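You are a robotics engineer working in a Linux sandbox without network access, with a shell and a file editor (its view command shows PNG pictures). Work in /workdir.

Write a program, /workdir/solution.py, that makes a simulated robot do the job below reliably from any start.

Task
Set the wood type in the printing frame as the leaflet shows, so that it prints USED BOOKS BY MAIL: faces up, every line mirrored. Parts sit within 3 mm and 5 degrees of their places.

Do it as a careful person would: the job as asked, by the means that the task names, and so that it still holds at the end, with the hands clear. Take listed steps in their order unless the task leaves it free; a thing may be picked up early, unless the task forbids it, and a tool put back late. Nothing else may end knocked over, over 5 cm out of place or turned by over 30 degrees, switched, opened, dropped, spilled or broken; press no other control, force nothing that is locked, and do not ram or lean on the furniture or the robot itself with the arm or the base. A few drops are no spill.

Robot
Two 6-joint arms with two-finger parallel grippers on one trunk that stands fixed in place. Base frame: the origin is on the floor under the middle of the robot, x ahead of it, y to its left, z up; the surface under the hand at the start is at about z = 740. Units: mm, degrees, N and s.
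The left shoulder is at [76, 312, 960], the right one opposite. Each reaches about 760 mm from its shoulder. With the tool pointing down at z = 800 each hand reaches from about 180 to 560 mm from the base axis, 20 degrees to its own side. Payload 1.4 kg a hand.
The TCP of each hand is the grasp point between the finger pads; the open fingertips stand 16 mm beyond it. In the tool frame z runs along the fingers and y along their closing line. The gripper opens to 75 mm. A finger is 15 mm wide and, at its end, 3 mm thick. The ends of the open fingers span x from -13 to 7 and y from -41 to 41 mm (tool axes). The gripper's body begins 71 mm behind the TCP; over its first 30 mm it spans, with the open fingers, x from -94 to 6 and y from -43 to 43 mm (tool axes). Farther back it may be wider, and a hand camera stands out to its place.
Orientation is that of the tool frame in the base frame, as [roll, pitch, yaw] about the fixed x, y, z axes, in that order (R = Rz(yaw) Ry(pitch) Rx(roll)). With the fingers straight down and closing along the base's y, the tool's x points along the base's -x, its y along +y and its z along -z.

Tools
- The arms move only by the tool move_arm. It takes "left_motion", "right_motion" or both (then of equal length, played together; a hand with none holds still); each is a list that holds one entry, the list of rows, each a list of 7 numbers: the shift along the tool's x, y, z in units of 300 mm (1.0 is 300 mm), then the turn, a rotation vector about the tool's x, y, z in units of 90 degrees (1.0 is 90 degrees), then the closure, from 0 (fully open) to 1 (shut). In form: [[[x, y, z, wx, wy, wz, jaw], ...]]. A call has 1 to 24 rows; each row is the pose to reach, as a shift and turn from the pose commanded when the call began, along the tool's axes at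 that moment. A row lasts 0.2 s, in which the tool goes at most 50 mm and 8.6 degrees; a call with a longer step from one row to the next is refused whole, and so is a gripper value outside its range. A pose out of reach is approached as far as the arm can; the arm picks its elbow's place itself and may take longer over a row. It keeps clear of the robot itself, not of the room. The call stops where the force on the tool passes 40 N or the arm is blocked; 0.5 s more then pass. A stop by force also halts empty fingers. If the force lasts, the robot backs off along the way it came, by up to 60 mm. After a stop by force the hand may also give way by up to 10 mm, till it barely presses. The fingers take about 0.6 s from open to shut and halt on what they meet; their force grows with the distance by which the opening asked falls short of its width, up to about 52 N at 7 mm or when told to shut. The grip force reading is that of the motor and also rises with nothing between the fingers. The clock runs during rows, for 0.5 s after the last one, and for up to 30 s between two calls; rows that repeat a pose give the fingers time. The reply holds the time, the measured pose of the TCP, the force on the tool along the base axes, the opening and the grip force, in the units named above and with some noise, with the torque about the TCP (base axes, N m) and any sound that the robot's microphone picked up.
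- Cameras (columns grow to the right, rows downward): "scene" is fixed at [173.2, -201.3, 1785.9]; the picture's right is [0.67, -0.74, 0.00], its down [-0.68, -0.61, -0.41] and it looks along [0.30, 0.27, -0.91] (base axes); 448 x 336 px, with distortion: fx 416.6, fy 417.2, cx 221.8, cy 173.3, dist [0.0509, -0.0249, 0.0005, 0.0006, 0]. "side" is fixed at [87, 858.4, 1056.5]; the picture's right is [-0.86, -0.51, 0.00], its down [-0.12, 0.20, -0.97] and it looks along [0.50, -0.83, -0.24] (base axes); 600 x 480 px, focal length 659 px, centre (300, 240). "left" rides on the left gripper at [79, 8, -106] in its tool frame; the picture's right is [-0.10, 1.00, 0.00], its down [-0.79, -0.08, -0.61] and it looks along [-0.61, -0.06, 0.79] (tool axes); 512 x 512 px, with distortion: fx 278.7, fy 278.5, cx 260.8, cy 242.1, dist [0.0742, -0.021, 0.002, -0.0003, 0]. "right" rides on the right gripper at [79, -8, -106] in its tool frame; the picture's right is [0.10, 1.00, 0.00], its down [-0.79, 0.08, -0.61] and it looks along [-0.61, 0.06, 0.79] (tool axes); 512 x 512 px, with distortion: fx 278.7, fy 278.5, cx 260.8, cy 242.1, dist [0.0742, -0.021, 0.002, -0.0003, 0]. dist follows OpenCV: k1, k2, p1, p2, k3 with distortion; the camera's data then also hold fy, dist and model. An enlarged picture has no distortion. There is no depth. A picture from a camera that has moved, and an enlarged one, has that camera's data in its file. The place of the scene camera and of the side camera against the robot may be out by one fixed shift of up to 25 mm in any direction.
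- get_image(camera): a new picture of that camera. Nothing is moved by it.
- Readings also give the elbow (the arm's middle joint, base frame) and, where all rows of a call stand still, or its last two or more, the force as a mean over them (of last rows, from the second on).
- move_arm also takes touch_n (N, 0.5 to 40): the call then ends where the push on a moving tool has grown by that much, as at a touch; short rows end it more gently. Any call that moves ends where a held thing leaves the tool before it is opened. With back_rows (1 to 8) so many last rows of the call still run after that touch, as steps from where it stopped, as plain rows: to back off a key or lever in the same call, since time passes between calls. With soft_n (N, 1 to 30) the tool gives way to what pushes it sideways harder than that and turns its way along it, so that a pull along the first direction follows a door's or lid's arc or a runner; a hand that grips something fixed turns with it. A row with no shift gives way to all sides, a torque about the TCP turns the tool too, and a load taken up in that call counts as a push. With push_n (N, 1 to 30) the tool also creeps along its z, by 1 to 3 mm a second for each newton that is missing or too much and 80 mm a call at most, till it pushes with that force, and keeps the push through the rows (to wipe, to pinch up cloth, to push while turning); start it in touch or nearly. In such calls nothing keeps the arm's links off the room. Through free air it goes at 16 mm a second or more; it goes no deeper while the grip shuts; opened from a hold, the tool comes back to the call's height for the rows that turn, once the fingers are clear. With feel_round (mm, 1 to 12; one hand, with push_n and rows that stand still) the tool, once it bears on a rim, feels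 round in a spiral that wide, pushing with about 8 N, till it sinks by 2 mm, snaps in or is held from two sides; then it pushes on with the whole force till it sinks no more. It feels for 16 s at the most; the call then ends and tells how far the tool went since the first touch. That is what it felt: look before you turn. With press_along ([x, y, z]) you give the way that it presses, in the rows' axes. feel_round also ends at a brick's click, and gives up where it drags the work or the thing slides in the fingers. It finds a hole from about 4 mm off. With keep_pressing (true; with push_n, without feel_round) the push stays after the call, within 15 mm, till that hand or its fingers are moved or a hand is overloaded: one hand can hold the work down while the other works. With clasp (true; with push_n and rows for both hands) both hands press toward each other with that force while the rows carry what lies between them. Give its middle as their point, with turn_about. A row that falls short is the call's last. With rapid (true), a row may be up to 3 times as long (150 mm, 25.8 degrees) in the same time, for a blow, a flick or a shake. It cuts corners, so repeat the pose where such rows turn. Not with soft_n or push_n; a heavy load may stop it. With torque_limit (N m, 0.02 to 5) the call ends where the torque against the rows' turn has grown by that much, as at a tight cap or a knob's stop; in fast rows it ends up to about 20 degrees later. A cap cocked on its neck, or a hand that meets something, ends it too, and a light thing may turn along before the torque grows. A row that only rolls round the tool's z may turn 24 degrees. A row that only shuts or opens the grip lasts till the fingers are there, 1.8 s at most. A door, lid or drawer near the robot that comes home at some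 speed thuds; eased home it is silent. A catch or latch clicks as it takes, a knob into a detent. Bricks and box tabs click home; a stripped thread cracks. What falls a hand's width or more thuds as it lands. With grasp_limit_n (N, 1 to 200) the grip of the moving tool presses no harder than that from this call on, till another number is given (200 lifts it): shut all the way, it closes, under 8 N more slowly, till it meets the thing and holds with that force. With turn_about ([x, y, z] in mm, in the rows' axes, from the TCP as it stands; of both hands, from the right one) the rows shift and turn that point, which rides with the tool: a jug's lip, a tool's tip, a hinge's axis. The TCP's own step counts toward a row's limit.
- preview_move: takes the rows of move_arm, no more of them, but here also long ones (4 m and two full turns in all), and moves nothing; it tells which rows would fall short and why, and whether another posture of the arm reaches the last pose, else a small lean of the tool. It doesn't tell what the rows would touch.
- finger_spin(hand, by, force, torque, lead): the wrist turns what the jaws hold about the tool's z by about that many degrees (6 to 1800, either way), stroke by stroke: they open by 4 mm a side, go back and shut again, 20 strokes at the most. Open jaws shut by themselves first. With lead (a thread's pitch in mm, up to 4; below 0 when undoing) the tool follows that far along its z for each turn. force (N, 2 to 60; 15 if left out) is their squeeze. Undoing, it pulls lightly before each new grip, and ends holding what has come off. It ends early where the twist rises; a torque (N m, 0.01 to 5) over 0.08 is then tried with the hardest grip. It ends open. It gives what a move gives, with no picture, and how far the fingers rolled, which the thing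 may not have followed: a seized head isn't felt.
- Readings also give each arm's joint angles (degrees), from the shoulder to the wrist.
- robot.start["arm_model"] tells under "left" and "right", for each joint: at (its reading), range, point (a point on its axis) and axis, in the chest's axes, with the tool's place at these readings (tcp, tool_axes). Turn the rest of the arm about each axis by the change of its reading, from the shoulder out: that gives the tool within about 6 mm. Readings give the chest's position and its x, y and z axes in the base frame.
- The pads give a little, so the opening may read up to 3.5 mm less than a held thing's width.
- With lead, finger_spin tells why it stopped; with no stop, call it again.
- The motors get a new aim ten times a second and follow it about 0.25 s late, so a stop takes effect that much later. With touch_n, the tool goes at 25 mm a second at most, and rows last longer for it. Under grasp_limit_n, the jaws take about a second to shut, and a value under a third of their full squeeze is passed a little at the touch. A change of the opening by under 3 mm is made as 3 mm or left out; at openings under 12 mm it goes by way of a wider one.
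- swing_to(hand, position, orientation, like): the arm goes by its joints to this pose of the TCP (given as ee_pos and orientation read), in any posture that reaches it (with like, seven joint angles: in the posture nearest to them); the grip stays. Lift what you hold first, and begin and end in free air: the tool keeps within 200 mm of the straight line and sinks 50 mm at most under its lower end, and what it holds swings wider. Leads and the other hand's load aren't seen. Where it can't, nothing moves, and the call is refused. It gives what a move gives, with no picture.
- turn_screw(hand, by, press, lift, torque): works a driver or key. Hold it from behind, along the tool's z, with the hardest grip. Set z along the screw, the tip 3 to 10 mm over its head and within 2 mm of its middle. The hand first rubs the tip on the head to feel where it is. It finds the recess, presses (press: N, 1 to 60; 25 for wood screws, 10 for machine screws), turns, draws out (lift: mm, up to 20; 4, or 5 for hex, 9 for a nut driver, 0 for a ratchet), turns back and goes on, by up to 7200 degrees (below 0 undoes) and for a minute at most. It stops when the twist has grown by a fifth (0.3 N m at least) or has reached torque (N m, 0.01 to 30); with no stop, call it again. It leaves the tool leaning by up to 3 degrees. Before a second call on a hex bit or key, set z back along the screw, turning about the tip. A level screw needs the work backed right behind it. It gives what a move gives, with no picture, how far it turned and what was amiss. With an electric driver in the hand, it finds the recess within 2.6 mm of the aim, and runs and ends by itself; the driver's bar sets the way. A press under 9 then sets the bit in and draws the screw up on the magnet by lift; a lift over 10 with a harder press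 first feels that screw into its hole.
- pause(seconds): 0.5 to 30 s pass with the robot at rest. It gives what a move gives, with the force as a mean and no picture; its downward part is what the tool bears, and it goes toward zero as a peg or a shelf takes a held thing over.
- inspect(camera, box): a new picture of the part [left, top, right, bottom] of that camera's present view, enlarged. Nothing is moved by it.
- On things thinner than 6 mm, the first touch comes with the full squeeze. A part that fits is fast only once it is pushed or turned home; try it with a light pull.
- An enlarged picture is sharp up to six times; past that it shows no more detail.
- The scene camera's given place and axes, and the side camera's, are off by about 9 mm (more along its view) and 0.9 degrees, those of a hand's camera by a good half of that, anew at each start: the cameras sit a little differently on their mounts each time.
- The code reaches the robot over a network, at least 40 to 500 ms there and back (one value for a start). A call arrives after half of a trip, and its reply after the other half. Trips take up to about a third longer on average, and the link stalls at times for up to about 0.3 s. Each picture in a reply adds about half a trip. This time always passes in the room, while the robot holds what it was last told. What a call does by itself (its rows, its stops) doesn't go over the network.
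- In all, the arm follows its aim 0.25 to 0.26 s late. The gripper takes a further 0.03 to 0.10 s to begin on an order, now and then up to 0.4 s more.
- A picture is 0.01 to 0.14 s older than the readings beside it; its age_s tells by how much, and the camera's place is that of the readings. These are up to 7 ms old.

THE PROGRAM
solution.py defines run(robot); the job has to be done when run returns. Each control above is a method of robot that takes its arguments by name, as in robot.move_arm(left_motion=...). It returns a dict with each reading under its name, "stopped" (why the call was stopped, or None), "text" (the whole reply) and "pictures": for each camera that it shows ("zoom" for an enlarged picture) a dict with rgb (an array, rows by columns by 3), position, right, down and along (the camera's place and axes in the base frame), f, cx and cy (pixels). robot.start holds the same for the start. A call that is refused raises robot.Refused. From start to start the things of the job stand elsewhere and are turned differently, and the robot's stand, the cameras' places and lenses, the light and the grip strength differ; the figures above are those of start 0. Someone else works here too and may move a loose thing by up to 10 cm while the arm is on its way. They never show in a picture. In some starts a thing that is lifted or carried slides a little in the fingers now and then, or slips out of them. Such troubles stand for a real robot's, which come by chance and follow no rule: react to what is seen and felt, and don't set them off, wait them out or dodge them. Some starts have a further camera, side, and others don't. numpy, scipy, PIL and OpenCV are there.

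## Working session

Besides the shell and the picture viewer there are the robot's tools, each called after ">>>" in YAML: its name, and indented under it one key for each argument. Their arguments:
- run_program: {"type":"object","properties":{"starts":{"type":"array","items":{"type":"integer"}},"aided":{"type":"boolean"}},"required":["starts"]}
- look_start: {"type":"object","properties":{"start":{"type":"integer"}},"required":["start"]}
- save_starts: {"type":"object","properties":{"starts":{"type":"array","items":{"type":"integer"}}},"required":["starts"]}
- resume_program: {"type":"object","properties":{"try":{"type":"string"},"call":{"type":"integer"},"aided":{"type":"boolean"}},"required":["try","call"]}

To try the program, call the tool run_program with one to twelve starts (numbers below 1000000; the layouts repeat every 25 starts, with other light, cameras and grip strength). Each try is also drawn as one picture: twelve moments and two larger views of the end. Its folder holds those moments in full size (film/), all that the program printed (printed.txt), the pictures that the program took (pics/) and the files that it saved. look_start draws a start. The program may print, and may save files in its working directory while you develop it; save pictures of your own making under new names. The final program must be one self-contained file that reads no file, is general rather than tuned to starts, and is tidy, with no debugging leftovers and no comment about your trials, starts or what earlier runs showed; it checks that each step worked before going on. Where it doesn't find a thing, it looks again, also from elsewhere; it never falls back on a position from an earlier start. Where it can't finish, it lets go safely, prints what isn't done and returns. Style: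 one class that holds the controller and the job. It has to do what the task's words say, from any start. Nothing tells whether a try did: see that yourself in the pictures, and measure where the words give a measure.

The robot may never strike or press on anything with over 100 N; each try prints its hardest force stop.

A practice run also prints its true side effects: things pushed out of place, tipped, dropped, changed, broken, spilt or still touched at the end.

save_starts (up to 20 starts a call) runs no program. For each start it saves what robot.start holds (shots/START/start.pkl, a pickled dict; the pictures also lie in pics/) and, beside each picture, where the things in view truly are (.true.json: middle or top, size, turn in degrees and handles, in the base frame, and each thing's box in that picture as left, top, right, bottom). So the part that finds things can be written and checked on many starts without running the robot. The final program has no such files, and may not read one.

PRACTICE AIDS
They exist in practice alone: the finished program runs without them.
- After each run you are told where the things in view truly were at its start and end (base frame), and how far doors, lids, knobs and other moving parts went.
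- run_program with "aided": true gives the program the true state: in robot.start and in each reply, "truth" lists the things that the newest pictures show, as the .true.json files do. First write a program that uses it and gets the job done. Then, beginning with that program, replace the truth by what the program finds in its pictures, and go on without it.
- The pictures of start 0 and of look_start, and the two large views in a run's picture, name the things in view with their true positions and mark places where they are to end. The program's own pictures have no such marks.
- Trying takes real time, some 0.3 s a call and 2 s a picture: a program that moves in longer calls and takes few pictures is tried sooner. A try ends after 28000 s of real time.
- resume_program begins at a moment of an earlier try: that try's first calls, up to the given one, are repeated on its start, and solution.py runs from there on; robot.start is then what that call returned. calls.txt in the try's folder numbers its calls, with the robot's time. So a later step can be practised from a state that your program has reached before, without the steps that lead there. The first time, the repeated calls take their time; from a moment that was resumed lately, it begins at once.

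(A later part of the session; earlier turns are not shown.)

```bash
cd /workdir && sed -n 330,660p src/d_blocks.py
```

```text
        arm.block, arm.width, arm.hold = block, way.width, way.hold
        self.loose = without(self.loose, block)
        if not self.holding(arm):
            raise RuntimeError(f"the fingers missed the {block.shape.name} block")
        self.searched = []
        self.rise(arm)
        return True

    def put_down(self, arm, target):
        """Put the held block on the table at target."""
        block, planned = arm.block, arm.hold
        self.travel(arm, shift(0, 0, HOVER) @ target @ inv(planned), 3)
        self.measure_hold(arm, self.look(arm.name, apply(self.hand(arm), [0, 0, 15]), 50), [])
        goal = target @ inv(arm.hold)
        if tilt_of(target) > 4 or not self.reaches(arm, goal):
            goal = target @ inv(planned)
        lowest = apply(goal, np.vstack([apply(arm.hold, block.shape.corners), finger_points(arm.width, 1)]))[:, 2].min()
        goal = shift(0, 0, self.table - lowest) @ goal
        for height in (5, 1.5, -1.5):
            self.drive(arm, [shift(0, 0, height) @ goal], 12, free=False)
            if arm.force[2] > 3.5:
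                break
        if self.hand(arm)[2, 3] - goal[2, 3] > 11:
            self.bad_spots.append(target[:3, 3])
            raise RuntimeError(f"something is under the {block.shape.name} block")
        block.T = self.hand(arm) @ arm.hold
        self.release(arm, 8)
        if tilt_of(block.T) < 15:
            block.T = self.on_table(block.T)
            self.loose.append(block)
        else:
            self.examine(middle(block))

    # ------------------------------------------------------------ setting the type

    def see_row(self, arm, spot, radius=90):
        """A close picture of a slot or another spot on the frame, and the frame as it shows there."""
        view = self.look(arm.name, apply(self.frame.T, [spot.x, spot.y, RIM]), radius)
        held = [NS(shape=arm.block.shape, T=self.hand(arm) @ arm.hold)] if arm.block else []
        starts = [(0, 0, 5), (0, 0, 2), (4, 0, 4), (-4, 0, 4), (0, 4, 4), (0, -4, 4)]
        guesses = [(self.frame.T @ self.frame.drift, 1.5)]
        guesses += [(self.frame.T @ shift(x, y, 0), reach) for x, y, reach in starts]
        found = best_fit(view, self.frame.shape, guesses, [4, 4, 3, .5, .5, 1], held)
        if found.score < .42 or norm(found.T[:3, 3] - self.frame.T[:3, 3]) > 13:
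            raise RuntimeError("the frame is no longer where it stood")
        self.frame.drift = shift(*offset(self.frame.T, found.T)[:3])
        return view, found.T

    def see_held(self, arm, slot):
        """The frame's pose, the held block's pose in it, and whether the block shows there."""
        view, frame = self.see_row(arm, slot)
        shown = self.measure_hold(arm, view, [NS(shape=self.frame.shape, T=frame)])
        return frame, inv(frame) @ self.hand(arm) @ arm.hold, shown

    def align(self, arm, slot, seat, tolerance):
        """Look and correct till the held block is at seat in the frame. Gives the frame's pose."""
        for _ in range(6):
            frame, block, shown = self.see_held(arm, slot)
            if not shown:
                raise RuntimeError(f"the {slot.shape.name} block is not seen between the fingers")
            if (np.abs(offset(seat, block)) < tolerance).all():
                return frame
            goal = frame @ seat @ inv(arm.hold)
            if not self.reaches(arm, goal):
                break
            self.move(arm, [goal], .9, 10)
        raise RuntimeError(f"the {slot.shape.name} block cannot be brought over its slot")

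    def room(self, slot):
        """From where to where along the row there is room for a slot's block."""
        before = [s.seat[0, 3] + s.shape.width / 2 for s in slot.row[:slot.index] if s.seat is not None]
        after = [s.seat[0, 3] - s.shape.width / 2 for s in slot.row[slot.index + 1:] if s.seat is not None]
        return max([-HALF_ROW, *before]), min([HALF_ROW, *after])

    def insert(self, arm, slot):
        """Hook the block's low edge behind a long wall, swing it level, sink it and slide it up to its neighbour."""
        start, end = self.room(slot)
        clear, pushed = start + 3.5 + slot.shape.width / 2, slot.x - 4.5
        x = pushed if end - clear - slot.shape.width / 2 < 3 else clear
        if x == pushed and slot.index == 0:
            x = clear = (start + end) / 2
        sides = sorted((-1, 1), key=lambda side: self.slot_strain(arm, arm.hold, slot, side))
        sides = [side for side in sides if self.slot_strain(arm, arm.hold, slot, side) < np.inf]
        for side in (sides * 4)[:4]:
            high, low = (self.hooked(slot, side, clear, 3, z, HOOK_TILT) for z in (TRANSIT - 2, RIM + 3))
            self.travel(arm, self.frame.T @ high @ inv(arm.hold), 2)
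            frame = self.align(arm, slot, high, [2.5, 4, 4, 3, 3, 3])
            self.move(arm, [frame @ low @ inv(arm.hold)], .9, 10)
            frame = self.align(arm, slot, low, [1.5, 1.2, 1.2, 1.5, 1.2, .7])
            bite = apply(inv(arm.hold), finger_points(arm.width, 1))[:, 2].min()
            depth = max(FLOOR + .5, RIM - bite)
            if depth > RIM - 6:
                raise RuntimeError(f"the {slot.shape.name} block sits too deep between the fingers")
            steps = [(3, RIM + 3, HOOK_TILT), (3, RIM - 2.5, HOOK_TILT), (-4, RIM - 2.5, HOOK_TILT),
                     (-4, RIM - 4, 0), (-3, depth, 0)]
            path = [frame @ self.hooked(slot, side, x, *step) @ inv(arm.hold) for step in steps for _ in range(2)]
            slot.tried, slot.presses = True, 0
            self.drive(arm, path, 5, free=False)
            frame, block, _ = self.see_held(arm, slot)
            if apply(block, slot.shape.corners[::2])[:, 2].max() < RIM - 3:
                snug = pushed if slot.shape.width > 20 else max(pushed, clear - 4.5)     # a narrow block tips easily
                heights = [max(depth, block[2, 3]) + .7] * 2 + [depth]
                self.drive(arm, [frame @ shift(snug, slot.y, z) @ inv(arm.hold) for z in heights], 4, free=False)
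                self.release(arm, 4.5)
                return self.confirm_seat(arm, slot)
            self.rise(arm)
        raise RuntimeError(f"the {slot.shape.name} block does not go into its slot")

    def press(self, slot):
        """Press a block that stands proud home with the fingertips."""
        ways = self.slot_grips(slot)
        if not ways:
            raise RuntimeError(f"the {slot.shape.name} block is out of reach")
        arm, touch = ways[0].arm, slot.seat @ shift(0, 0, BITE + TYPE_H - BODY_H) @ inv(ways[0].hold)
        slot.presses += 1
        self.grip(arm, slot.shape.depth - 14)
        self.travel(arm, shift(0, 0, 24) @ self.frame.T @ touch, 3)
        touch = self.see_row(arm, slot)[1] @ touch
        self.move(arm, [shift(0, 0, 12) @ touch], 1.5, 12)
        for depth in range(4, 29, 6):
            self.drive(arm, [shift(0, 0, -depth) @ touch], 8, free=False)
            if arm.force[2] > PRESS_N:
                break
        self.drive(arm, [shift(0, 0, 3) @ touch], 10, free=False)
        self.grip(arm, slot.shape.depth + 9)
        self.rise(arm)
        self.confirm_seat(arm, slot)

    def seat_miss(self, view, frame, slot, least=.6):
        """How far (mm, degrees) a slot's block is off its place, or None if it is not seen in its slot.

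        From one side a raised block looks much like a shifted one, so a raised one has to fit clearly better.
        """
        others = [NS(shape=forme_shape(self.bare_frame, without(self.slots, slot)), T=frame)]
        place = frame @ shift(slot.x, slot.y, FLOOR)
        spare = self.room(slot)[1] - slot.x - slot.shape.width / 2
        starts = [place @ shift(gap, 0, 0) for gap in (1, 3.5, -1.5, 6, 8.5, 11, 13.5) if gap < spare + 3]
        found = best_fit(view, slot.shape, [(T, 2.5) for T in starts], [3, .6, .4, .7, .7, 2], others)
        if found.score < .9:
            starts = [nudge(T, [0, 0, rise, tilt, 0, 0])
                      for T in starts[:2] for rise, tilt in ((3, 0), (6, 0), (4, 4), (4, -4))]
            raised = best_fit(view, slot.shape, [(T, 2.5) for T in starts], [3, .6, 2, 2, 2, 2], others)
            found = raised if raised.score > found.score + .1 else found
        miss = offset(place, found.T)
        inside = (np.abs(miss - [5.5, 0, 3, 0, 0, 0]) < [9, 2, 5.2, 10, 10, 3]).all()
        return miss if inside and found.score > least and found.score + face_match(view, found, others) > 1.28 else None

    def note_seat(self, slot, miss):
        """Note that a slot is empty (None), or by how much its block is off its place."""
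        slot.seat, slot.proud = None, False
        if miss is not None:
            gap = max(0, miss[0])
            slot.seat = shift(slot.x + gap, slot.y, FLOOR)
            slot.proud = rise_of(slot.shape, miss) > PROUD[min(slot.presses, 2)]
            for other in slot.row:
                if all(each.seat is not None for each in slot.row):
                    other.seat[0, 3] = other.x + ROW_PLAY / 2
                elif other.seat is not None and other.index < slot.index:
                    other.seat[0, 3] = min(other.seat[0, 3], other.x + gap)
        self.frame.shape = forme_shape(self.bare_frame, self.slots)

    def confirm_seat(self, arm, slot):
        self.note_seat(slot, self.seat_miss(*self.see_row(arm, slot), slot))
        if slot.seat is None:
            self.look_into(slot)
        if slot.seat is None:
            raise RuntimeError(f"the {slot.shape.name} block is not seen to sit in its slot")

    def look_into(self, slot):
        """Check a slot with the hands' cameras, from a second side if its block does not show flat on the floor."""
        place, miss = apply(self.frame.T, [slot.x, slot.y, RIM]), None
        for arm in self.nearest_arms(place):
            if rise_of(slot.shape, miss) > PROUD[0] and self.face(arm, place, (220, 260)):
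                seen = self.seat_miss(*self.see_row(arm, slot), slot)
                miss = min(miss, seen, key=lambda each: rise_of(slot.shape, each))
        self.note_seat(slot, miss)

    def proofread(self):
        """Check all slots from above, and from close by those that do not look as expected."""
        self.park()
        view = self.look("scene", self.frame.T[:3, 3], 145)
        found = self.spot_frame(view, self.frame.T[:3, 3], 15, [yaw_of(self.frame.T)])
        for slot in self.slots:
            miss = self.seat_miss(view, found.T, slot, .8) if found else None
            if slot.seat is None:
                expected = miss is None and not slot.tried
            else:
                expected = miss is not None and abs(slot.x + miss[0] - slot.seat[0, 3]) < 2
            if not expected:
                self.look_into(slot)
        self.shaken = False

    def unseat(self, slot):
        """Count a slot's block among the loose ones again, so that it is taken out."""
        self.loose.append(NS(shape=slot.shape, T=self.frame.T @ slot.seat))
        self.note_seat(slot, None)

    # ------------------------------------------------------------ the job

    def due(self):
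        return [slot for slot in self.slots if slot.seat is None or slot.proud]

    def strays(self):
        """The loose blocks that lie on the frame or right beside it, the highest first."""
        blocks = [block for block in self.loose if self.on_frame(middle(block), 25)]
        return sorted(blocks, key=lambda block: -middle(block)[2])

    def advance(self, slot):
        """Make the next move toward filling slot: clear the way, regrip its block, set it or press it home."""
        if slot.proud and slot.presses < 2:
            return self.press(slot)
        if self.room(slot)[1] - slot.x < slot.shape.width / 2 + 1 or slot.proud:
            self.unseat(next(s for s in slot.row[slot.index:] if s.seat is not None))
        strays = self.strays()
        blocks = strays[:1] or [block for block in self.loose if block.shape is slot.shape]
        if not blocks:
            raise RuntimeError(f"the {slot.shape.name} block is not to be seen")
        moves = [(block, self.plan(block, slot if block.shape is slot.shape and len(strays) < 2 else None))
                 for block in blocks]
        block, move = min(moves, key=lambda option: option[1].cost)
        for neighbour in without(self.loose, block):
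            if move.way is None and norm(middle(neighbour) - middle(block)) < 70:
                move = self.plan(neighbour, None)
                block = neighbour if move.way else block
        if move.way is None:
            self.loose = without(self.loose, block)
            raise RuntimeError(f"the {block.shape.name} block cannot be gripped")
        key = self.grip_key(block.shape, move.way.arm, move.way.hold)
        self.bad_grips[key] += 1
        if self.pick(block, move.way):
            if move.rest is None:
                self.insert(move.way.arm, slot)
            else:
                self.put_down(move.way.arm, move.rest)
            self.bad_grips[key] -= 1

    def free_hands(self):
        """Lift the hands off the work and put down what they hold."""
        for arm in self.arms.values():
            if self.holding(arm):
                self.rise(arm)
                arm.block.T = self.hand(arm) @ arm.hold
                rest = self.best_rest(arm.block, NS(arm=arm, hold=arm.hold), None)
                if rest.T is None:
                    raise RuntimeError(f"there is no place to put the {arm.block.shape.name} block down")
                self.put_down(arm, rest.T)
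            elif not arm.parked:
                arm.block = None
                self.grip(arm, max(arm.opening + 6, 24))
                self.rise(arm)

    def take_stock(self):
        """Get ready, at the start or after a mishap: free the hands, then see how everything stands."""
        self.free_hands()
        for arm in self.arms.values():
            if len(arm.tips) < 2:
                self.see_fingertips(arm)
        self.find_frame()
        if not self.frame_places:
            self.study_frame(6)
        if len(self.frame_places) < 2:
            self.fetch_frame()
            self.study_frame(4)
        elif not all(self.slot_grips(slot) for slot in self.due()):
            self.fetch_frame()
        for slot in self.due()[:1]:
            if slot.tried:
                self.look_into(slot)
        self.survey()
        if self.missing():
            self.loose = []
            self.proofread()
            self.survey()

    def set_type(self):
        """Fill the slots in their order, put the frame back and check every block from close by."""
        for _ in range(120):
            if self.shaken and not self.strays():
                self.proofread()
            elif self.due():
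                self.advance(self.due()[0])
                self.shaken |= not self.due()
            elif self.returns and norm(self.way_home()) > 20:
                self.unchecked = list(self.slots)
                self.draw_frame(self.way_home())
                self.returns -= 1
            elif self.unchecked:
                self.look_into(self.unchecked[0])
                del self.unchecked[0]
            else:
                return self.park()
        raise RuntimeError("the work is not getting on")

    def work(self):
        """Do the job. After a mishap, take stock and go on, unless there are too many without a block being set."""
        mishaps = Counter()
        while mishaps[len(self.due())] < PATIENCE and sum(mishaps.values()) < MISHAPS:
            try:
                self.take_stock()
                self.set_type()
                print(f"The type is set, and the frame stands {norm(self.way_home()):.0f} mm from where it stood.")
                return
            except Exception as mishap:
                print(f"Taking stock again: {mishap}.")
                mishaps[len(self.due())] += 1
                self.shaken = True
        self.give_up()

    def give_up(self):
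        """Let go, clear the hands and tell what is left undone."""
        try:
            self.free_hands()
            self.park()
        except Exception as mishap:
            print(f"The hands are not clear: {mishap}.")
        if self.due():
            print("Not set:", ", ".join(slot.shape.name for slot in self.due()))
        else:
            print("The type is set, but has not all been checked.")
        if norm(self.way_home()) > 20:
            print("The frame is not back in its place.")


def run(robot):
    Typesetter(robot).work()
```

```bash
cd /workdir && cat src/c_job.py
```

```text
# ---------------------------------------------------------------- the controller and the job

TABLE_X = 430.0                     # how far ahead the middle of the searched area lies
WORK_X, WORK_Y = 372.0, 60.0        # how far ahead, and at most aside, the frame's slots are all in reach
TRANSIT, ARCH = 46.0, 25.0          # height over the table at which things are carried, and how much more at speed
HOVER = 31.0                        # height over a grip from which the hand looks at it
BITE = 11.0                         # how far the fingertips reach down a block that is to be set
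GRIP_N, PRESS_N = 20, 11
PROUD = 2.0, 2.6, 5.0               # how high a set block may seem to stand after none, one and two presses
MISHAPS, PATIENCE = 30, 8           # how many mishaps are borne in all, and over one block
CLUTTER_Y = 430.0                   # how far aside the hands may come down for a close look
HOOK_TILT = 9.0


class Typesetter:
    """Looks with the cameras, moves the arms and sets the type. A failed step raises RuntimeError."""

    def __init__(self, robot):
        self.robot = robot
        start = robot.start
        chest = pose(Rotation.from_matrix(np.transpose(start["chest axes"])).as_matrix(), start["chest position"])
        self.lenses = {name: start["pictures"][name] for name in ("scene", "left", "right")}
        self.gains = {"scene": white_balance(self.lenses["scene"]["rgb"]), "left": np.ones(3), "right": np.ones(3)}
        self.arms = {name: NS(name=name, side=side, chain=make_chain(start["arm_model"][name], chest),
                              flaws=np.zeros(12), mount=np.zeros(6), lead=np.zeros(6), jaw=0., tips=[],
                              block=None, hold=None, width=0., parked=False, adrift=False)
                     for name, side in (("left", 1), ("right", -1))}
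        self.take_readings(start)
        for arm in self.arms.values():
            arm.command = arm.read
            arm.eye = inv(arm.read) @ camera_pose(self.lenses[arm.name])
        self.table = TABLE
        self.scene_fix = np.eye(4)
        self.bare_frame = frame_shape()
        self.frame = NS(shape=self.bare_frame, T=None, drift=np.eye(4), home=None)
        self.sightings, self.frame_places, self.returns = [], [], 5
        self.shapes, self.slots = {}, []
        for y, depth, letters, widths in LINES:
            row = []
            for k, (letter, width) in enumerate(zip(letters, widths)):
                shape = self.shapes.setdefault((letter, depth), block_shape(letter, width, depth))
                row.append(NS(shape=shape, x=sum(widths[:k]) + width / 2 - HALF_ROW, y=y, row=row, index=k,
                              seat=None, tried=False, proud=False, presses=0))
            self.slots += row
        self.unchecked, self.shaken = list(self.slots), False
        self.loose, self.homes, self.spots, self.searched = [], [], [], []
        self.bad_spots, self.bad_grips = [], Counter()

    # ------------------------------------------------------------ moving

    def take_readings(self, reply):
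        for name, arm in self.arms.items():
            arm.read = pose(Rotation.from_euler("xyz", reply[name + "_orientation"], degrees=True).as_matrix(),
                            reply[name + "_ee_pos"])
            arm.q = np.radians(reply[name + "_joint angles"])[JOINTS]
            arm.opening, arm.force = reply[name + "_width"], np.array(reply[name + "_wrist_force"])

    def hand(self, arm):
        return true_pose(arm.chain, arm.flaws, arm.q, arm.read)

    def read_joints(self, arm, T):
        q = inverse(arm.chain, shift(*-arm.flaws[9:]) @ T)
        return q - joint_error(arm.chain, arm.flaws, q)

    def command_for(self, arm, T):
        """The pose to command so that the hand truly comes to T, or as near as a bent elbow allows."""
        inward = np.r_[(arm.chain.points[0] - T[:3, 3])[:2], 0]
        for _ in range(40):
            if min(inverse(arm.chain, T)[2], self.read_joints(arm, T)[2]) > ELBOW_LEAST:
                break
            T = shift(*inward / norm(inward)) @ T
        q = self.read_joints(arm, T)
        T = inv(true_pose(arm.chain, arm.flaws, q, np.eye(4))) @ T
        return pose(rotation(np.radians(arm.lead[3:])) @ T[:3, :3], T[:3, 3] + arm.lead[:3])

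    def strain(self, arm, *poses):
        """How near the poses bring the arm to the ends of its joints; infinite if one is out of reach."""
        worst = 0
        for T in poses:
            body = apply(T, HAND)
            if (body[:, 2] < np.where(body[:, 0] < BEAM_FRONT, BEAM_TOP, self.table + 36)).any():
                return np.inf
            q = np.array([inverse(arm.chain, T), self.read_joints(arm, T)])
            room = np.degrees(np.minimum(q - arm.chain.limits[:, 0], arm.chain.limits[:, 1] - q)).min(0) - JOINT_MARGIN
            if room.min() < 0:
                return np.inf
            worst = max(worst, np.clip(1 - room / [10, 10, 15, 10, 10, 12], 0, 1).sum())
        return worst

    def reaches(self, arm, *poses):
        return self.strain(arm, *poses) < np.inf

    def drive(self, arm, poses, step=35, free=True, **options):
        """Lead the hand through true poses. In free air, learn by how much the arm trails its command."""
        commands = [arm.command]
        for T in poses:
            last = commands[-1]
            d = offset(last, self.command_for(arm, T))
            count = int(max(norm(d[:3]) / step, norm(d[3:]) / min(8, step / 2))) + 1
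            commands += [nudge(last, d * (k + 1) / count) for k in range(count)]
        commands = commands[1:] + commands[-1:] * (3 if step > 20 else 1)
        for first in range(0, len(commands), 22):
            batch = commands[first:first + 22]
            rows = [[*(offset(arm.command, T) / [300, 300, 300, 90, 90, 90]).tolist(), arm.jaw] for T in batch]
            reply = self.robot.move_arm(**{arm.name + "_motion": [rows]}, **options)
            self.take_readings(reply)
            arm.command, arm.parked = batch[-1], False
            arm.adrift |= "short by" in reply["text"]
            if reply["stopped"]:
                arm.command = arm.read
                raise RuntimeError(f"the {arm.name} arm stopped: {reply['stopped']}")
        if free:
            if arm.adrift or norm(self.trail(arm)[:3]) > 20 + 4 * norm(arm.force):
                arm.command, arm.adrift = arm.read, False       # the robot has cut the command short
            arm.lead = self.trail(arm)

    def trail(self, arm):
        return np.r_[arm.command[:3, 3] - arm.read[:3, 3], turn_of(arm.command @ inv(arm.read))]

    def move(self, arm, poses, tolerance, step=35):
        """Drive through free air, then correct till the hand is within tolerance (mm) of the last pose."""
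        for _ in range(4):
            self.drive(arm, poses, step)
            miss = offset(poses[-1], self.hand(arm))
            if max(norm(miss[:3]), 2 * norm(miss[3:])) < tolerance:
                return
            if norm(arm.lead[:3]) > 35:
                break
            poses = poses[-1:]
        if norm(miss[:3]) > tolerance + 4:
            arm.lead = np.zeros(6)
            self.drive(arm, [self.hand(arm)])
            raise RuntimeError(f"the {arm.name} hand is held up")

    def lifted(self, arm, T, extra=0.0):
        """T, raised where needed so that the hand and its load pass over the type and the robot's beam."""
        points = np.vstack([finger_points(75, sign) for sign in (-1, 1)])
        if arm.block:
            points = np.vstack([points, apply(arm.hold, arm.block.shape.corners)])
        body = apply(T, HAND)
        over_type = self.table + TRANSIT + extra - apply(T, points)[:, 2].min()
        over_beam = BEAM_TOP - body[body[:, 0] < BEAM_FRONT, 2]
        return shift(0, 0, max(0, over_type, *over_beam)) @ T

    def travel(self, arm, goal, tolerance=4):
        """Go up, across by the joints and down to goal, with the other arm out of the way."""
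        self.park(but=arm)
        self.fly(arm, goal, tolerance)

    def fly(self, arm, goal, tolerance):
        """Go to goal in an arch: the faster the arm moves, the lower it may sag."""
        ends = [self.lifted(arm, T) for T in (self.hand(arm), goal)]
        q0, q1 = (inverse(arm.chain, T) for T in ends)
        d = offset(*ends)
        count = int(max(norm(d[:3]) / 25, norm(d[3:]) / 5, np.degrees(abs(q1 - q0).max()) / 4.7)) + 1
        between = [self.lifted(arm, forward(arm.chain, q0 + (q1 - q0) * np.sin(phase / 2) ** 2)[0],
                               min(ARCH, 3 * count) * np.sin(phase)) for phase in np.pi * np.arange(1, count) / count]
        self.move(arm, [ends[0], *between, ends[1], goal], tolerance, 45)

    def park(self, but=None):
        for arm in self.arms.values():
            if arm is not but and not arm.parked:
                self.fly(arm, pose(downward(0), [260, 400 * arm.side, self.table + 170]), 15)
                arm.parked = True

    def grip(self, arm, opening, force=200):
        arm.jaw = 1 - min(opening, 75) / 75
        row = [0, 0, 0, 0, 0, 0, arm.jaw]
        self.take_readings(self.robot.move_arm(**{arm.name + "_motion": [[row]]}, grasp_limit_n=force))

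    # ------------------------------------------------------------ looking

    def camera(self, name, picture=None):
        """The true pose of a camera, now or when it took the picture."""
        if name == "scene":
            return self.scene_fix @ camera_pose(picture or self.lenses[name])
        arm = self.arms[name]
        read = camera_pose(picture) if picture else arm.read @ arm.eye
        return nudge(true_pose(arm.chain, arm.flaws, arm.q, read), arm.mount)

    def look(self, name, centre, radius):
        """An enlarged picture of the ball about centre, with the camera's own hand blanked out."""
        lens = self.lenses[name]
        size = np.array(np.shape(lens["rgb"])[1::-1])
        x, y, z = apply(inv(self.camera(name)), centre)
        ring = np.array([[x, y]]) + radius * norm([x, y, z]) / max(z, 1) * np.array([[-1, 0], [1, 0], [0, -1], [0, 1]])
        ring = np.clip(ring / max(z, 1), -1, 1)
        ring *= 1 + lens["dist"][0] * (ring ** 2).sum(1, keepdims=True)
        ring = ring * lens["f"] + [lens["cx"], lens["cy"]]
        extent = np.clip(np.ptp(ring, axis=0), size / 6, size)
        low = np.clip((ring.min(0) + ring.max(0) - extent) / 2, 0, size - extent)
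        picture = self.robot.inspect(camera=name, box=np.r_[low, low + extent].astype(int).tolist())["pictures"]["zoom"]
        view = make_view(picture, self.camera(name, picture), self.gains[name])
        view.read = camera_pose(picture)
        if name in self.arms:
            arm = self.arms[name]
            for sign in (-1, 1):
                blank_out(view, apply(self.hand(arm), finger_points(arm.opening, sign, 1.5)))
            blank_out(view, apply(self.hand(arm), list(product((10, -94), (-90, 90), (-66, -80)))))
        return view

    def viewpoints(self, arm, target, distances, slants=(12,)):
        """Poses from which the hand's camera sees target, by slant off the fingers' way; the most upright first."""
        heading = np.degrees(np.arctan2(*(target - arm.chain.points[0])[1::-1]))
        found = []
        leans, sways, yaws = (0, 12, 24, 34), (0, -16, 16), (-20, 20, -60, 60, -100, 100)
        for lean, sway, yaw, distance, slant in product(leans, sways, yaws, distances, slants):
            R = about("z", heading) @ about("y", -lean) @ about("x", sway) @ downward(yaw)
            T = pose(R, target - R @ (about("y", -slant) @ [0, 0, distance] + arm.eye[:3, 3]))
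            if T[2, 3] > self.table + 100 and self.strain(arm, T) < .6:
                found.append(T)
        return found

    def face(self, arm, target, distances):
        """Bring the hand's camera to look at target. False if it cannot be reached."""
        options = self.viewpoints(arm, target, distances)
        if options:
            self.travel(arm, options[0], 10)
        return bool(options)

    def nearest_arms(self, point):
        """The arms: first one that is at work, or else the one on the side of point."""
        return sorted(self.arms.values(), key=lambda arm: (arm.parked, -arm.side * point[1]))

    def on_table(self, T):
        """T made level and put on the table."""
        return pose(about("z", yaw_of(T)), [T[0, 3], T[1, 3], self.table])

    def spot_frame(self, view, centre, half, yaws):
        """The frame as the picture shows it within half of centre, or None."""
        def settle(T, reaches):
            for reach in reaches:
                found = fit(view, self.frame.shape, T, [20, 20, 15, 3, 3, 8], reach)
                T = found.T
            return found

        for T in match_frame(view, centre, half, yaws)[:5]:
            found = settle(T, (10, 3))
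            if found.score > .5:
                along = [settle(found.T @ shift(slip, 0, 0), (5, 2)) for slip in (-14, 14)]
                found = max([found, *along], key=lambda body: body.score)
            if found.score > .65:
                return found
        return None

    def see_frame(self, name, radius, half, turns=(0,)):
        """Look for the frame within half of where it is thought to stand, turned by any of turns."""
        centre = self.frame.T[:3, 3]
        return self.spot_frame(self.look(name, centre, radius), centre, half, yaw_of(self.frame.T) + np.array(turns))

    def note_frame(self, T):
        """Note where the frame was seen. The calibrated place is kept while the frame has not moved."""
        T = self.on_table(T)
        kept = [place for place in self.frame_places[-1:] if (np.abs(offset(place, T)) < [4, 4, 1, 1, 1, 1]).all()]
        self.frame.T = kept[0] if kept else T

    def find_frame(self):
        """Search the table for the frame, from above and then with the hands."""
        self.park()
        centre = np.array([TABLE_X, 0, self.table])
        for name in ("scene", *self.arms):
            if name in self.arms:
                self.face(self.arms[name], centre, (380, 320))
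            found = self.spot_frame(self.look(name, centre, 300), centre, 240, range(0, 360, 6))
            if found:
                place = found.T[:3, 3]
                closer = self.spot_frame(self.look(name, place, 150), place, 15, [yaw_of(found.T)])
                return self.note_frame((closer or found).T)
        raise RuntimeError("the printing frame is not to be seen")

    # ------------------------------------------------------------ calibrating

    def see_fingertips(self, arm):
        """Picture the fingertips over bare table: they tell where the camera sits on the hand."""
        for x, y in ((280, 350), (240, 420), (230, 300)):
            self.travel(arm, pose(downward(0), [x, y * arm.side, self.table + 130]), 10)
            arm.tips = []
            for opening in (24, 60):
                self.grip(arm, opening)
                view = self.look(arm.name, apply(self.hand(arm), [5, 0, 15]), 52)
                view.T = arm.eye
                points = np.array([[5.5, sign * (arm.opening / 2 + 1.7), 15.5] for sign in (-1, 1)])
                pixels = fingertips(view, project(view, points))
                if pixels is not None:
                    arm.tips.append(NS(f=view.f, c=view.c, points=points, pixels=pixels))
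            solved = least_squares(lambda mount: self.mount_misses(arm, mount), np.zeros(6))
            if len(arm.tips) == 2 and solved.cost < 25:
                arm.mount = solved.x
                self.gains[arm.name] = white_balance(view.rgb)
                return
        arm.tips = []
        raise RuntimeError(f"the {arm.name} fingertips are not to be seen")

    def mount_misses(self, arm, mount):
        T = nudge(arm.eye, mount)
        return np.concatenate([mount / [6, 6, 8, .6, .6, .6]] + [
            ((project(NS(T=T, f=tip.f, c=tip.c), tip.points) - tip.pixels) / tip.f * 700).ravel() for tip in arm.tips])

    def calibrate(self):
        """Fit the arms' flaws, the cameras' mounts and the frame's places to all sightings of the frame.

        Sightings that disagree with the rest are dropped.
        """
        arms = list(self.arms.values())

        def unpack(x):
            return ({arm.name: np.split(x[18 * k:18 * k + 18], [12]) for k, arm in enumerate(arms)},
                    [pose(about("z", yaw), [px, py, x[36]]) for px, py, yaw in x[37:].reshape(-1, 3)])

        def misses(x):
            values, places = unpack(x)
            out = [[(x[36] - TABLE) / 1], (x - guess)[37:] / 50]
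            for arm in arms:
                flaws, mount = values[arm.name]
                ahead = pose(downward(0), [350, 290 * arm.side, 840])
                out += [flaws[:9] / [1, 1.5, 1.5, 3, 3, 3, 4, 4, 4], self.mount_misses(arm, mount),
                        (true_pose(arm.chain, flaws, inverse(arm.chain, ahead), ahead) - ahead)[:3, 3] / 4]
            for seen in self.sightings:
                flaws, mount = values[seen.name]
                camera = nudge(true_pose(self.arms[seen.name].chain, flaws, seen.q, seen.read), mount)
                out.append(seen.weight @ offset(places[seen.place], camera @ seen.frame))
            return np.concatenate(out)

        guess = x = np.concatenate([np.r_[arm.flaws, arm.mount] for arm in arms] + [[self.table]]
                                   + [[T[0, 3], T[1, 3], yaw_of(T)] for T in self.frame_places])
        while self.sightings:
            solved = least_squares(misses, x, max_nfev=4)
            x, errors = solved.x, norm(solved.fun[-6 * len(self.sightings):].reshape(-1, 6), axis=1)
            if errors.max() < 5:
                break
            del self.sightings[errors.argmax()]
        values, self.frame_places = unpack(x)
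        for arm in arms:
            arm.flaws, arm.mount = values[arm.name]
        self.table, self.frame.T = x[36], self.frame_places[-1]

    def sight_frame(self, arm):
        view = self.look(arm.name, self.frame.T[:3, 3], 175)
        found = self.spot_frame(view, self.frame.T[:3, 3], 70, yaw_of(self.frame.T) + np.arange(-16, 17, 4))
        if found:
            spread = 4 * inv(found.info) + np.diag(np.square([1, 1, .7, .2, .2, .25]))
            self.sightings.append(NS(name=arm.name, q=arm.q, read=view.read, frame=inv(view.T) @ found.T,
                                     weight=np.linalg.cholesky(inv(spread)).T, place=len(self.frame_places) - 1))
        return found

    def study_frame(self, count):
        """Look at the frame from count postures of each arm, as unlike as can be, and calibrate."""
        place = len(self.frame_places)
        self.frame_places.append(self.frame.T)
        for arm in self.arms.values():
            options = self.viewpoints(arm, self.frame.T[:3, 3], (270, 330))
            if not options:
                continue
            joints = np.array([inverse(arm.chain, T) for T in options]) * [1, 1, 1, 1, 1.5, .4]
            for k in sorted(most_unlike(joints, count), key=lambda k: joints[k, 5]):
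                self.travel(arm, options[k], 20)
                self.sight_frame(arm)
        self.calibrate()
        agreed = [seen.name for seen in self.sightings if seen.place == place]
        if any(agreed.count(name) < count - 1 for name in self.arms):
            self.sightings = [seen for seen in self.sightings if seen.place != place]
            del self.frame_places[place]
            raise RuntimeError("the views of the frame do not agree")
        self.align_scene()

    def align_scene(self):
        """Tie the scene camera to the arms by the frame that both see."""
        self.park()
        found = self.see_frame("scene", 190, 70)
        if found:
            self.scene_fix = self.frame.T @ inv(pose(about("z", yaw_of(found.T)), found.T[:3, 3])) @ self.scene_fix

    # ------------------------------------------------------------ bringing the frame within reach

    def clash(self, T, opening, bodies):
        """How many of a set of points on the fingers come within a millimetre of the table or the bodies."""
        sections = ((16, -7, 3.5), (11, -12, 5), (5, -18, 7), (-5, -28, 10), (-20, -43, 15))
        points = apply(T, [(x, sign * (opening / 2 + y), z) for z, back, thick in sections
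                           for x in np.linspace(back, 6, 6) for y in (0, thick) for sign in (-1, 1)])
        count = (points[:, 2] < self.table + 1).sum()
        for body in bodies:
            if norm(body.T[:2, 3] - T[:2, 3]) < 180:
                inside = apply(inv(body.T), points)[:, None]
                top = body.shape.high + [1, 1, 0] + np.outer(body.shape.stuff == WOOD, [0, 0, TYPE_H - BODY_H])
                count += ((inside > body.shape.low - 1) & (inside < top)).all(2).any(1).sum()
        return count

    def way_to_work(self):
        x, y = self.frame.T[:2, 3]
        return np.array([WORK_X - x, np.clip(y, -WORK_Y, WORK_Y) - y, 0])

    def way_home(self):
        """The way back to where the frame stood when it was first taken hold of."""
        return np.zeros(3) if self.frame.home is None else np.r_[(self.frame.home - self.frame.T)[:2, 3], 0]

    def frame_grip(self, route):
        """The grip on a wall, or on a block set in the frame, that best draws the frame along route."""
        F = self.frame.T
        way = F[:3, :3].T @ route / norm(route)
        handles = [(x, y, yaw, WALL) for x in np.linspace(-66, 66, 7) for y in (-84, 84) for yaw in (0, 180)]
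        handles += [(x, y, yaw, WALL) for x in (-90, 90) for y in (-58, -8, 0, 8, 58) for yaw in (-90, 90)]
        handles += [(*slot.seat[:2, 3], yaw, slot.shape.depth) for slot in self.slots for yaw in (0, 180)
                    if slot.seat is not None and slot.shape.width > 20]
        options = []
        for (x, y, yaw, width), tilt, share in product(handles, (0, -14, 14, -28, 28), (1, .85, .6)):
            height, slack, penalty = (FLOOR + 2, 9, 0) if width == WALL else (RIM + 1.2, 4.5, 40)
            key = "frame", round(x), round(y), yaw
            penalty += 40 * (x * way[0] + y * way[1] < 0) + 500 * (1 - share) + 25 * self.bad_grips[key]
            options.append(NS(cost=abs(x * way[1] - y * way[0]) + abs(tilt) + penalty, key=key, x=x, y=y,
                              T=F @ pinch_pose(downward(yaw, tilt), [x, y], height), route=share * route,
                              width=width, opening=width + 2 * slack))
        for grip, arm in product(sorted(options, key=lambda option: option.cost), self.arms.values()):
            if (self.reaches(arm, *(shift(*step) @ grip.T for step in [(0, 0, 0), (0, 0, 40), grip.route]))
                    and not self.clash(grip.T, grip.opening, self.obstacles())):
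                return arm, grip
        raise RuntimeError("the frame cannot be gripped")

    def drag(self, arm, goal, width):
        """Drag the frame in short steps without pressing it down. A block is lifted no more than just off its floor."""
        route = (goal - self.hand(arm))[:2, 3]
        for _ in range(50):
            here = self.hand(arm)[:3, 3]
            left, lift = (goal[:3, 3] - here)[:2], goal[2, 3] + 1 - here[2]
            stuck = norm(arm.force) > 34 or norm(arm.lead[:3]) > 125 or arm.adrift
            if left @ route < 7 * norm(route) or stuck or abs(arm.opening - width) > 6:
                return
            if width == WALL:
                lift = .7 * (arm.force[2] + 4)
            elif arm.force[2] > 2 and lift > -2:
                lift = .7 * arm.force[2]
            ahead = np.r_[left * min(1, 14 / norm(left)), np.clip(lift, -4, 7)]
            self.drive(arm, [pose(goal[:3, :3], here + ahead)], 10, free=False)
            arm.lead = self.trail(arm)

    def draw_frame(self, route):
        """Draw the frame over the table along route, and see where it has got to."""
        arm, grip = self.frame_grip(route)
        self.bad_grips[grip.key] += 1
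        self.grip(arm, grip.opening)
        self.travel(arm, shift(0, 0, 40) @ grip.T)
        T = shift(*(self.see_row(arm, grip, 130)[1] - self.frame.T)[:3, 3]) @ grip.T
        self.move(arm, [shift(0, 0, 20) @ T], 1.5)
        self.lower(arm, T)
        self.grip(arm, 0)
        lead, start = arm.lead, self.hand(arm)
        if self.frame.home is None:
            self.frame.home = self.frame.T
        try:
            self.drag(arm, shift(*grip.route) @ pose(T[:3, :3], start[:3, 3]), grip.width)
        finally:
            arm.lead = lead
            self.drive(arm, [shift(0, 0, (start - self.hand(arm))[2, 3] - 2) @ self.hand(arm)], 12, free=False)
            self.grip(arm, grip.opening)
        self.bad_grips[grip.key] -= norm((self.hand(arm) - start)[:2, 3]) > norm(grip.route) / 2
        self.frame.T = self.on_table(self.hand(arm) @ inv(start) @ self.frame.T)
        self.drive(arm, [shift(0, 0, 40) @ self.hand(arm)], 15)
        self.face(arm, self.frame.T[:3, 3], (300, 250))
        found = self.see_frame(arm.name, 260, 130, range(0, 360, 6))
        if found:
            self.note_frame(found.T)
        else:
            self.find_frame()

    def fetch_frame(self):
        for _ in range(5):
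            if norm(self.way_to_work()) < 18:
                return
            self.draw_frame(self.way_to_work())
        raise RuntimeError("the frame does not come within reach")
```

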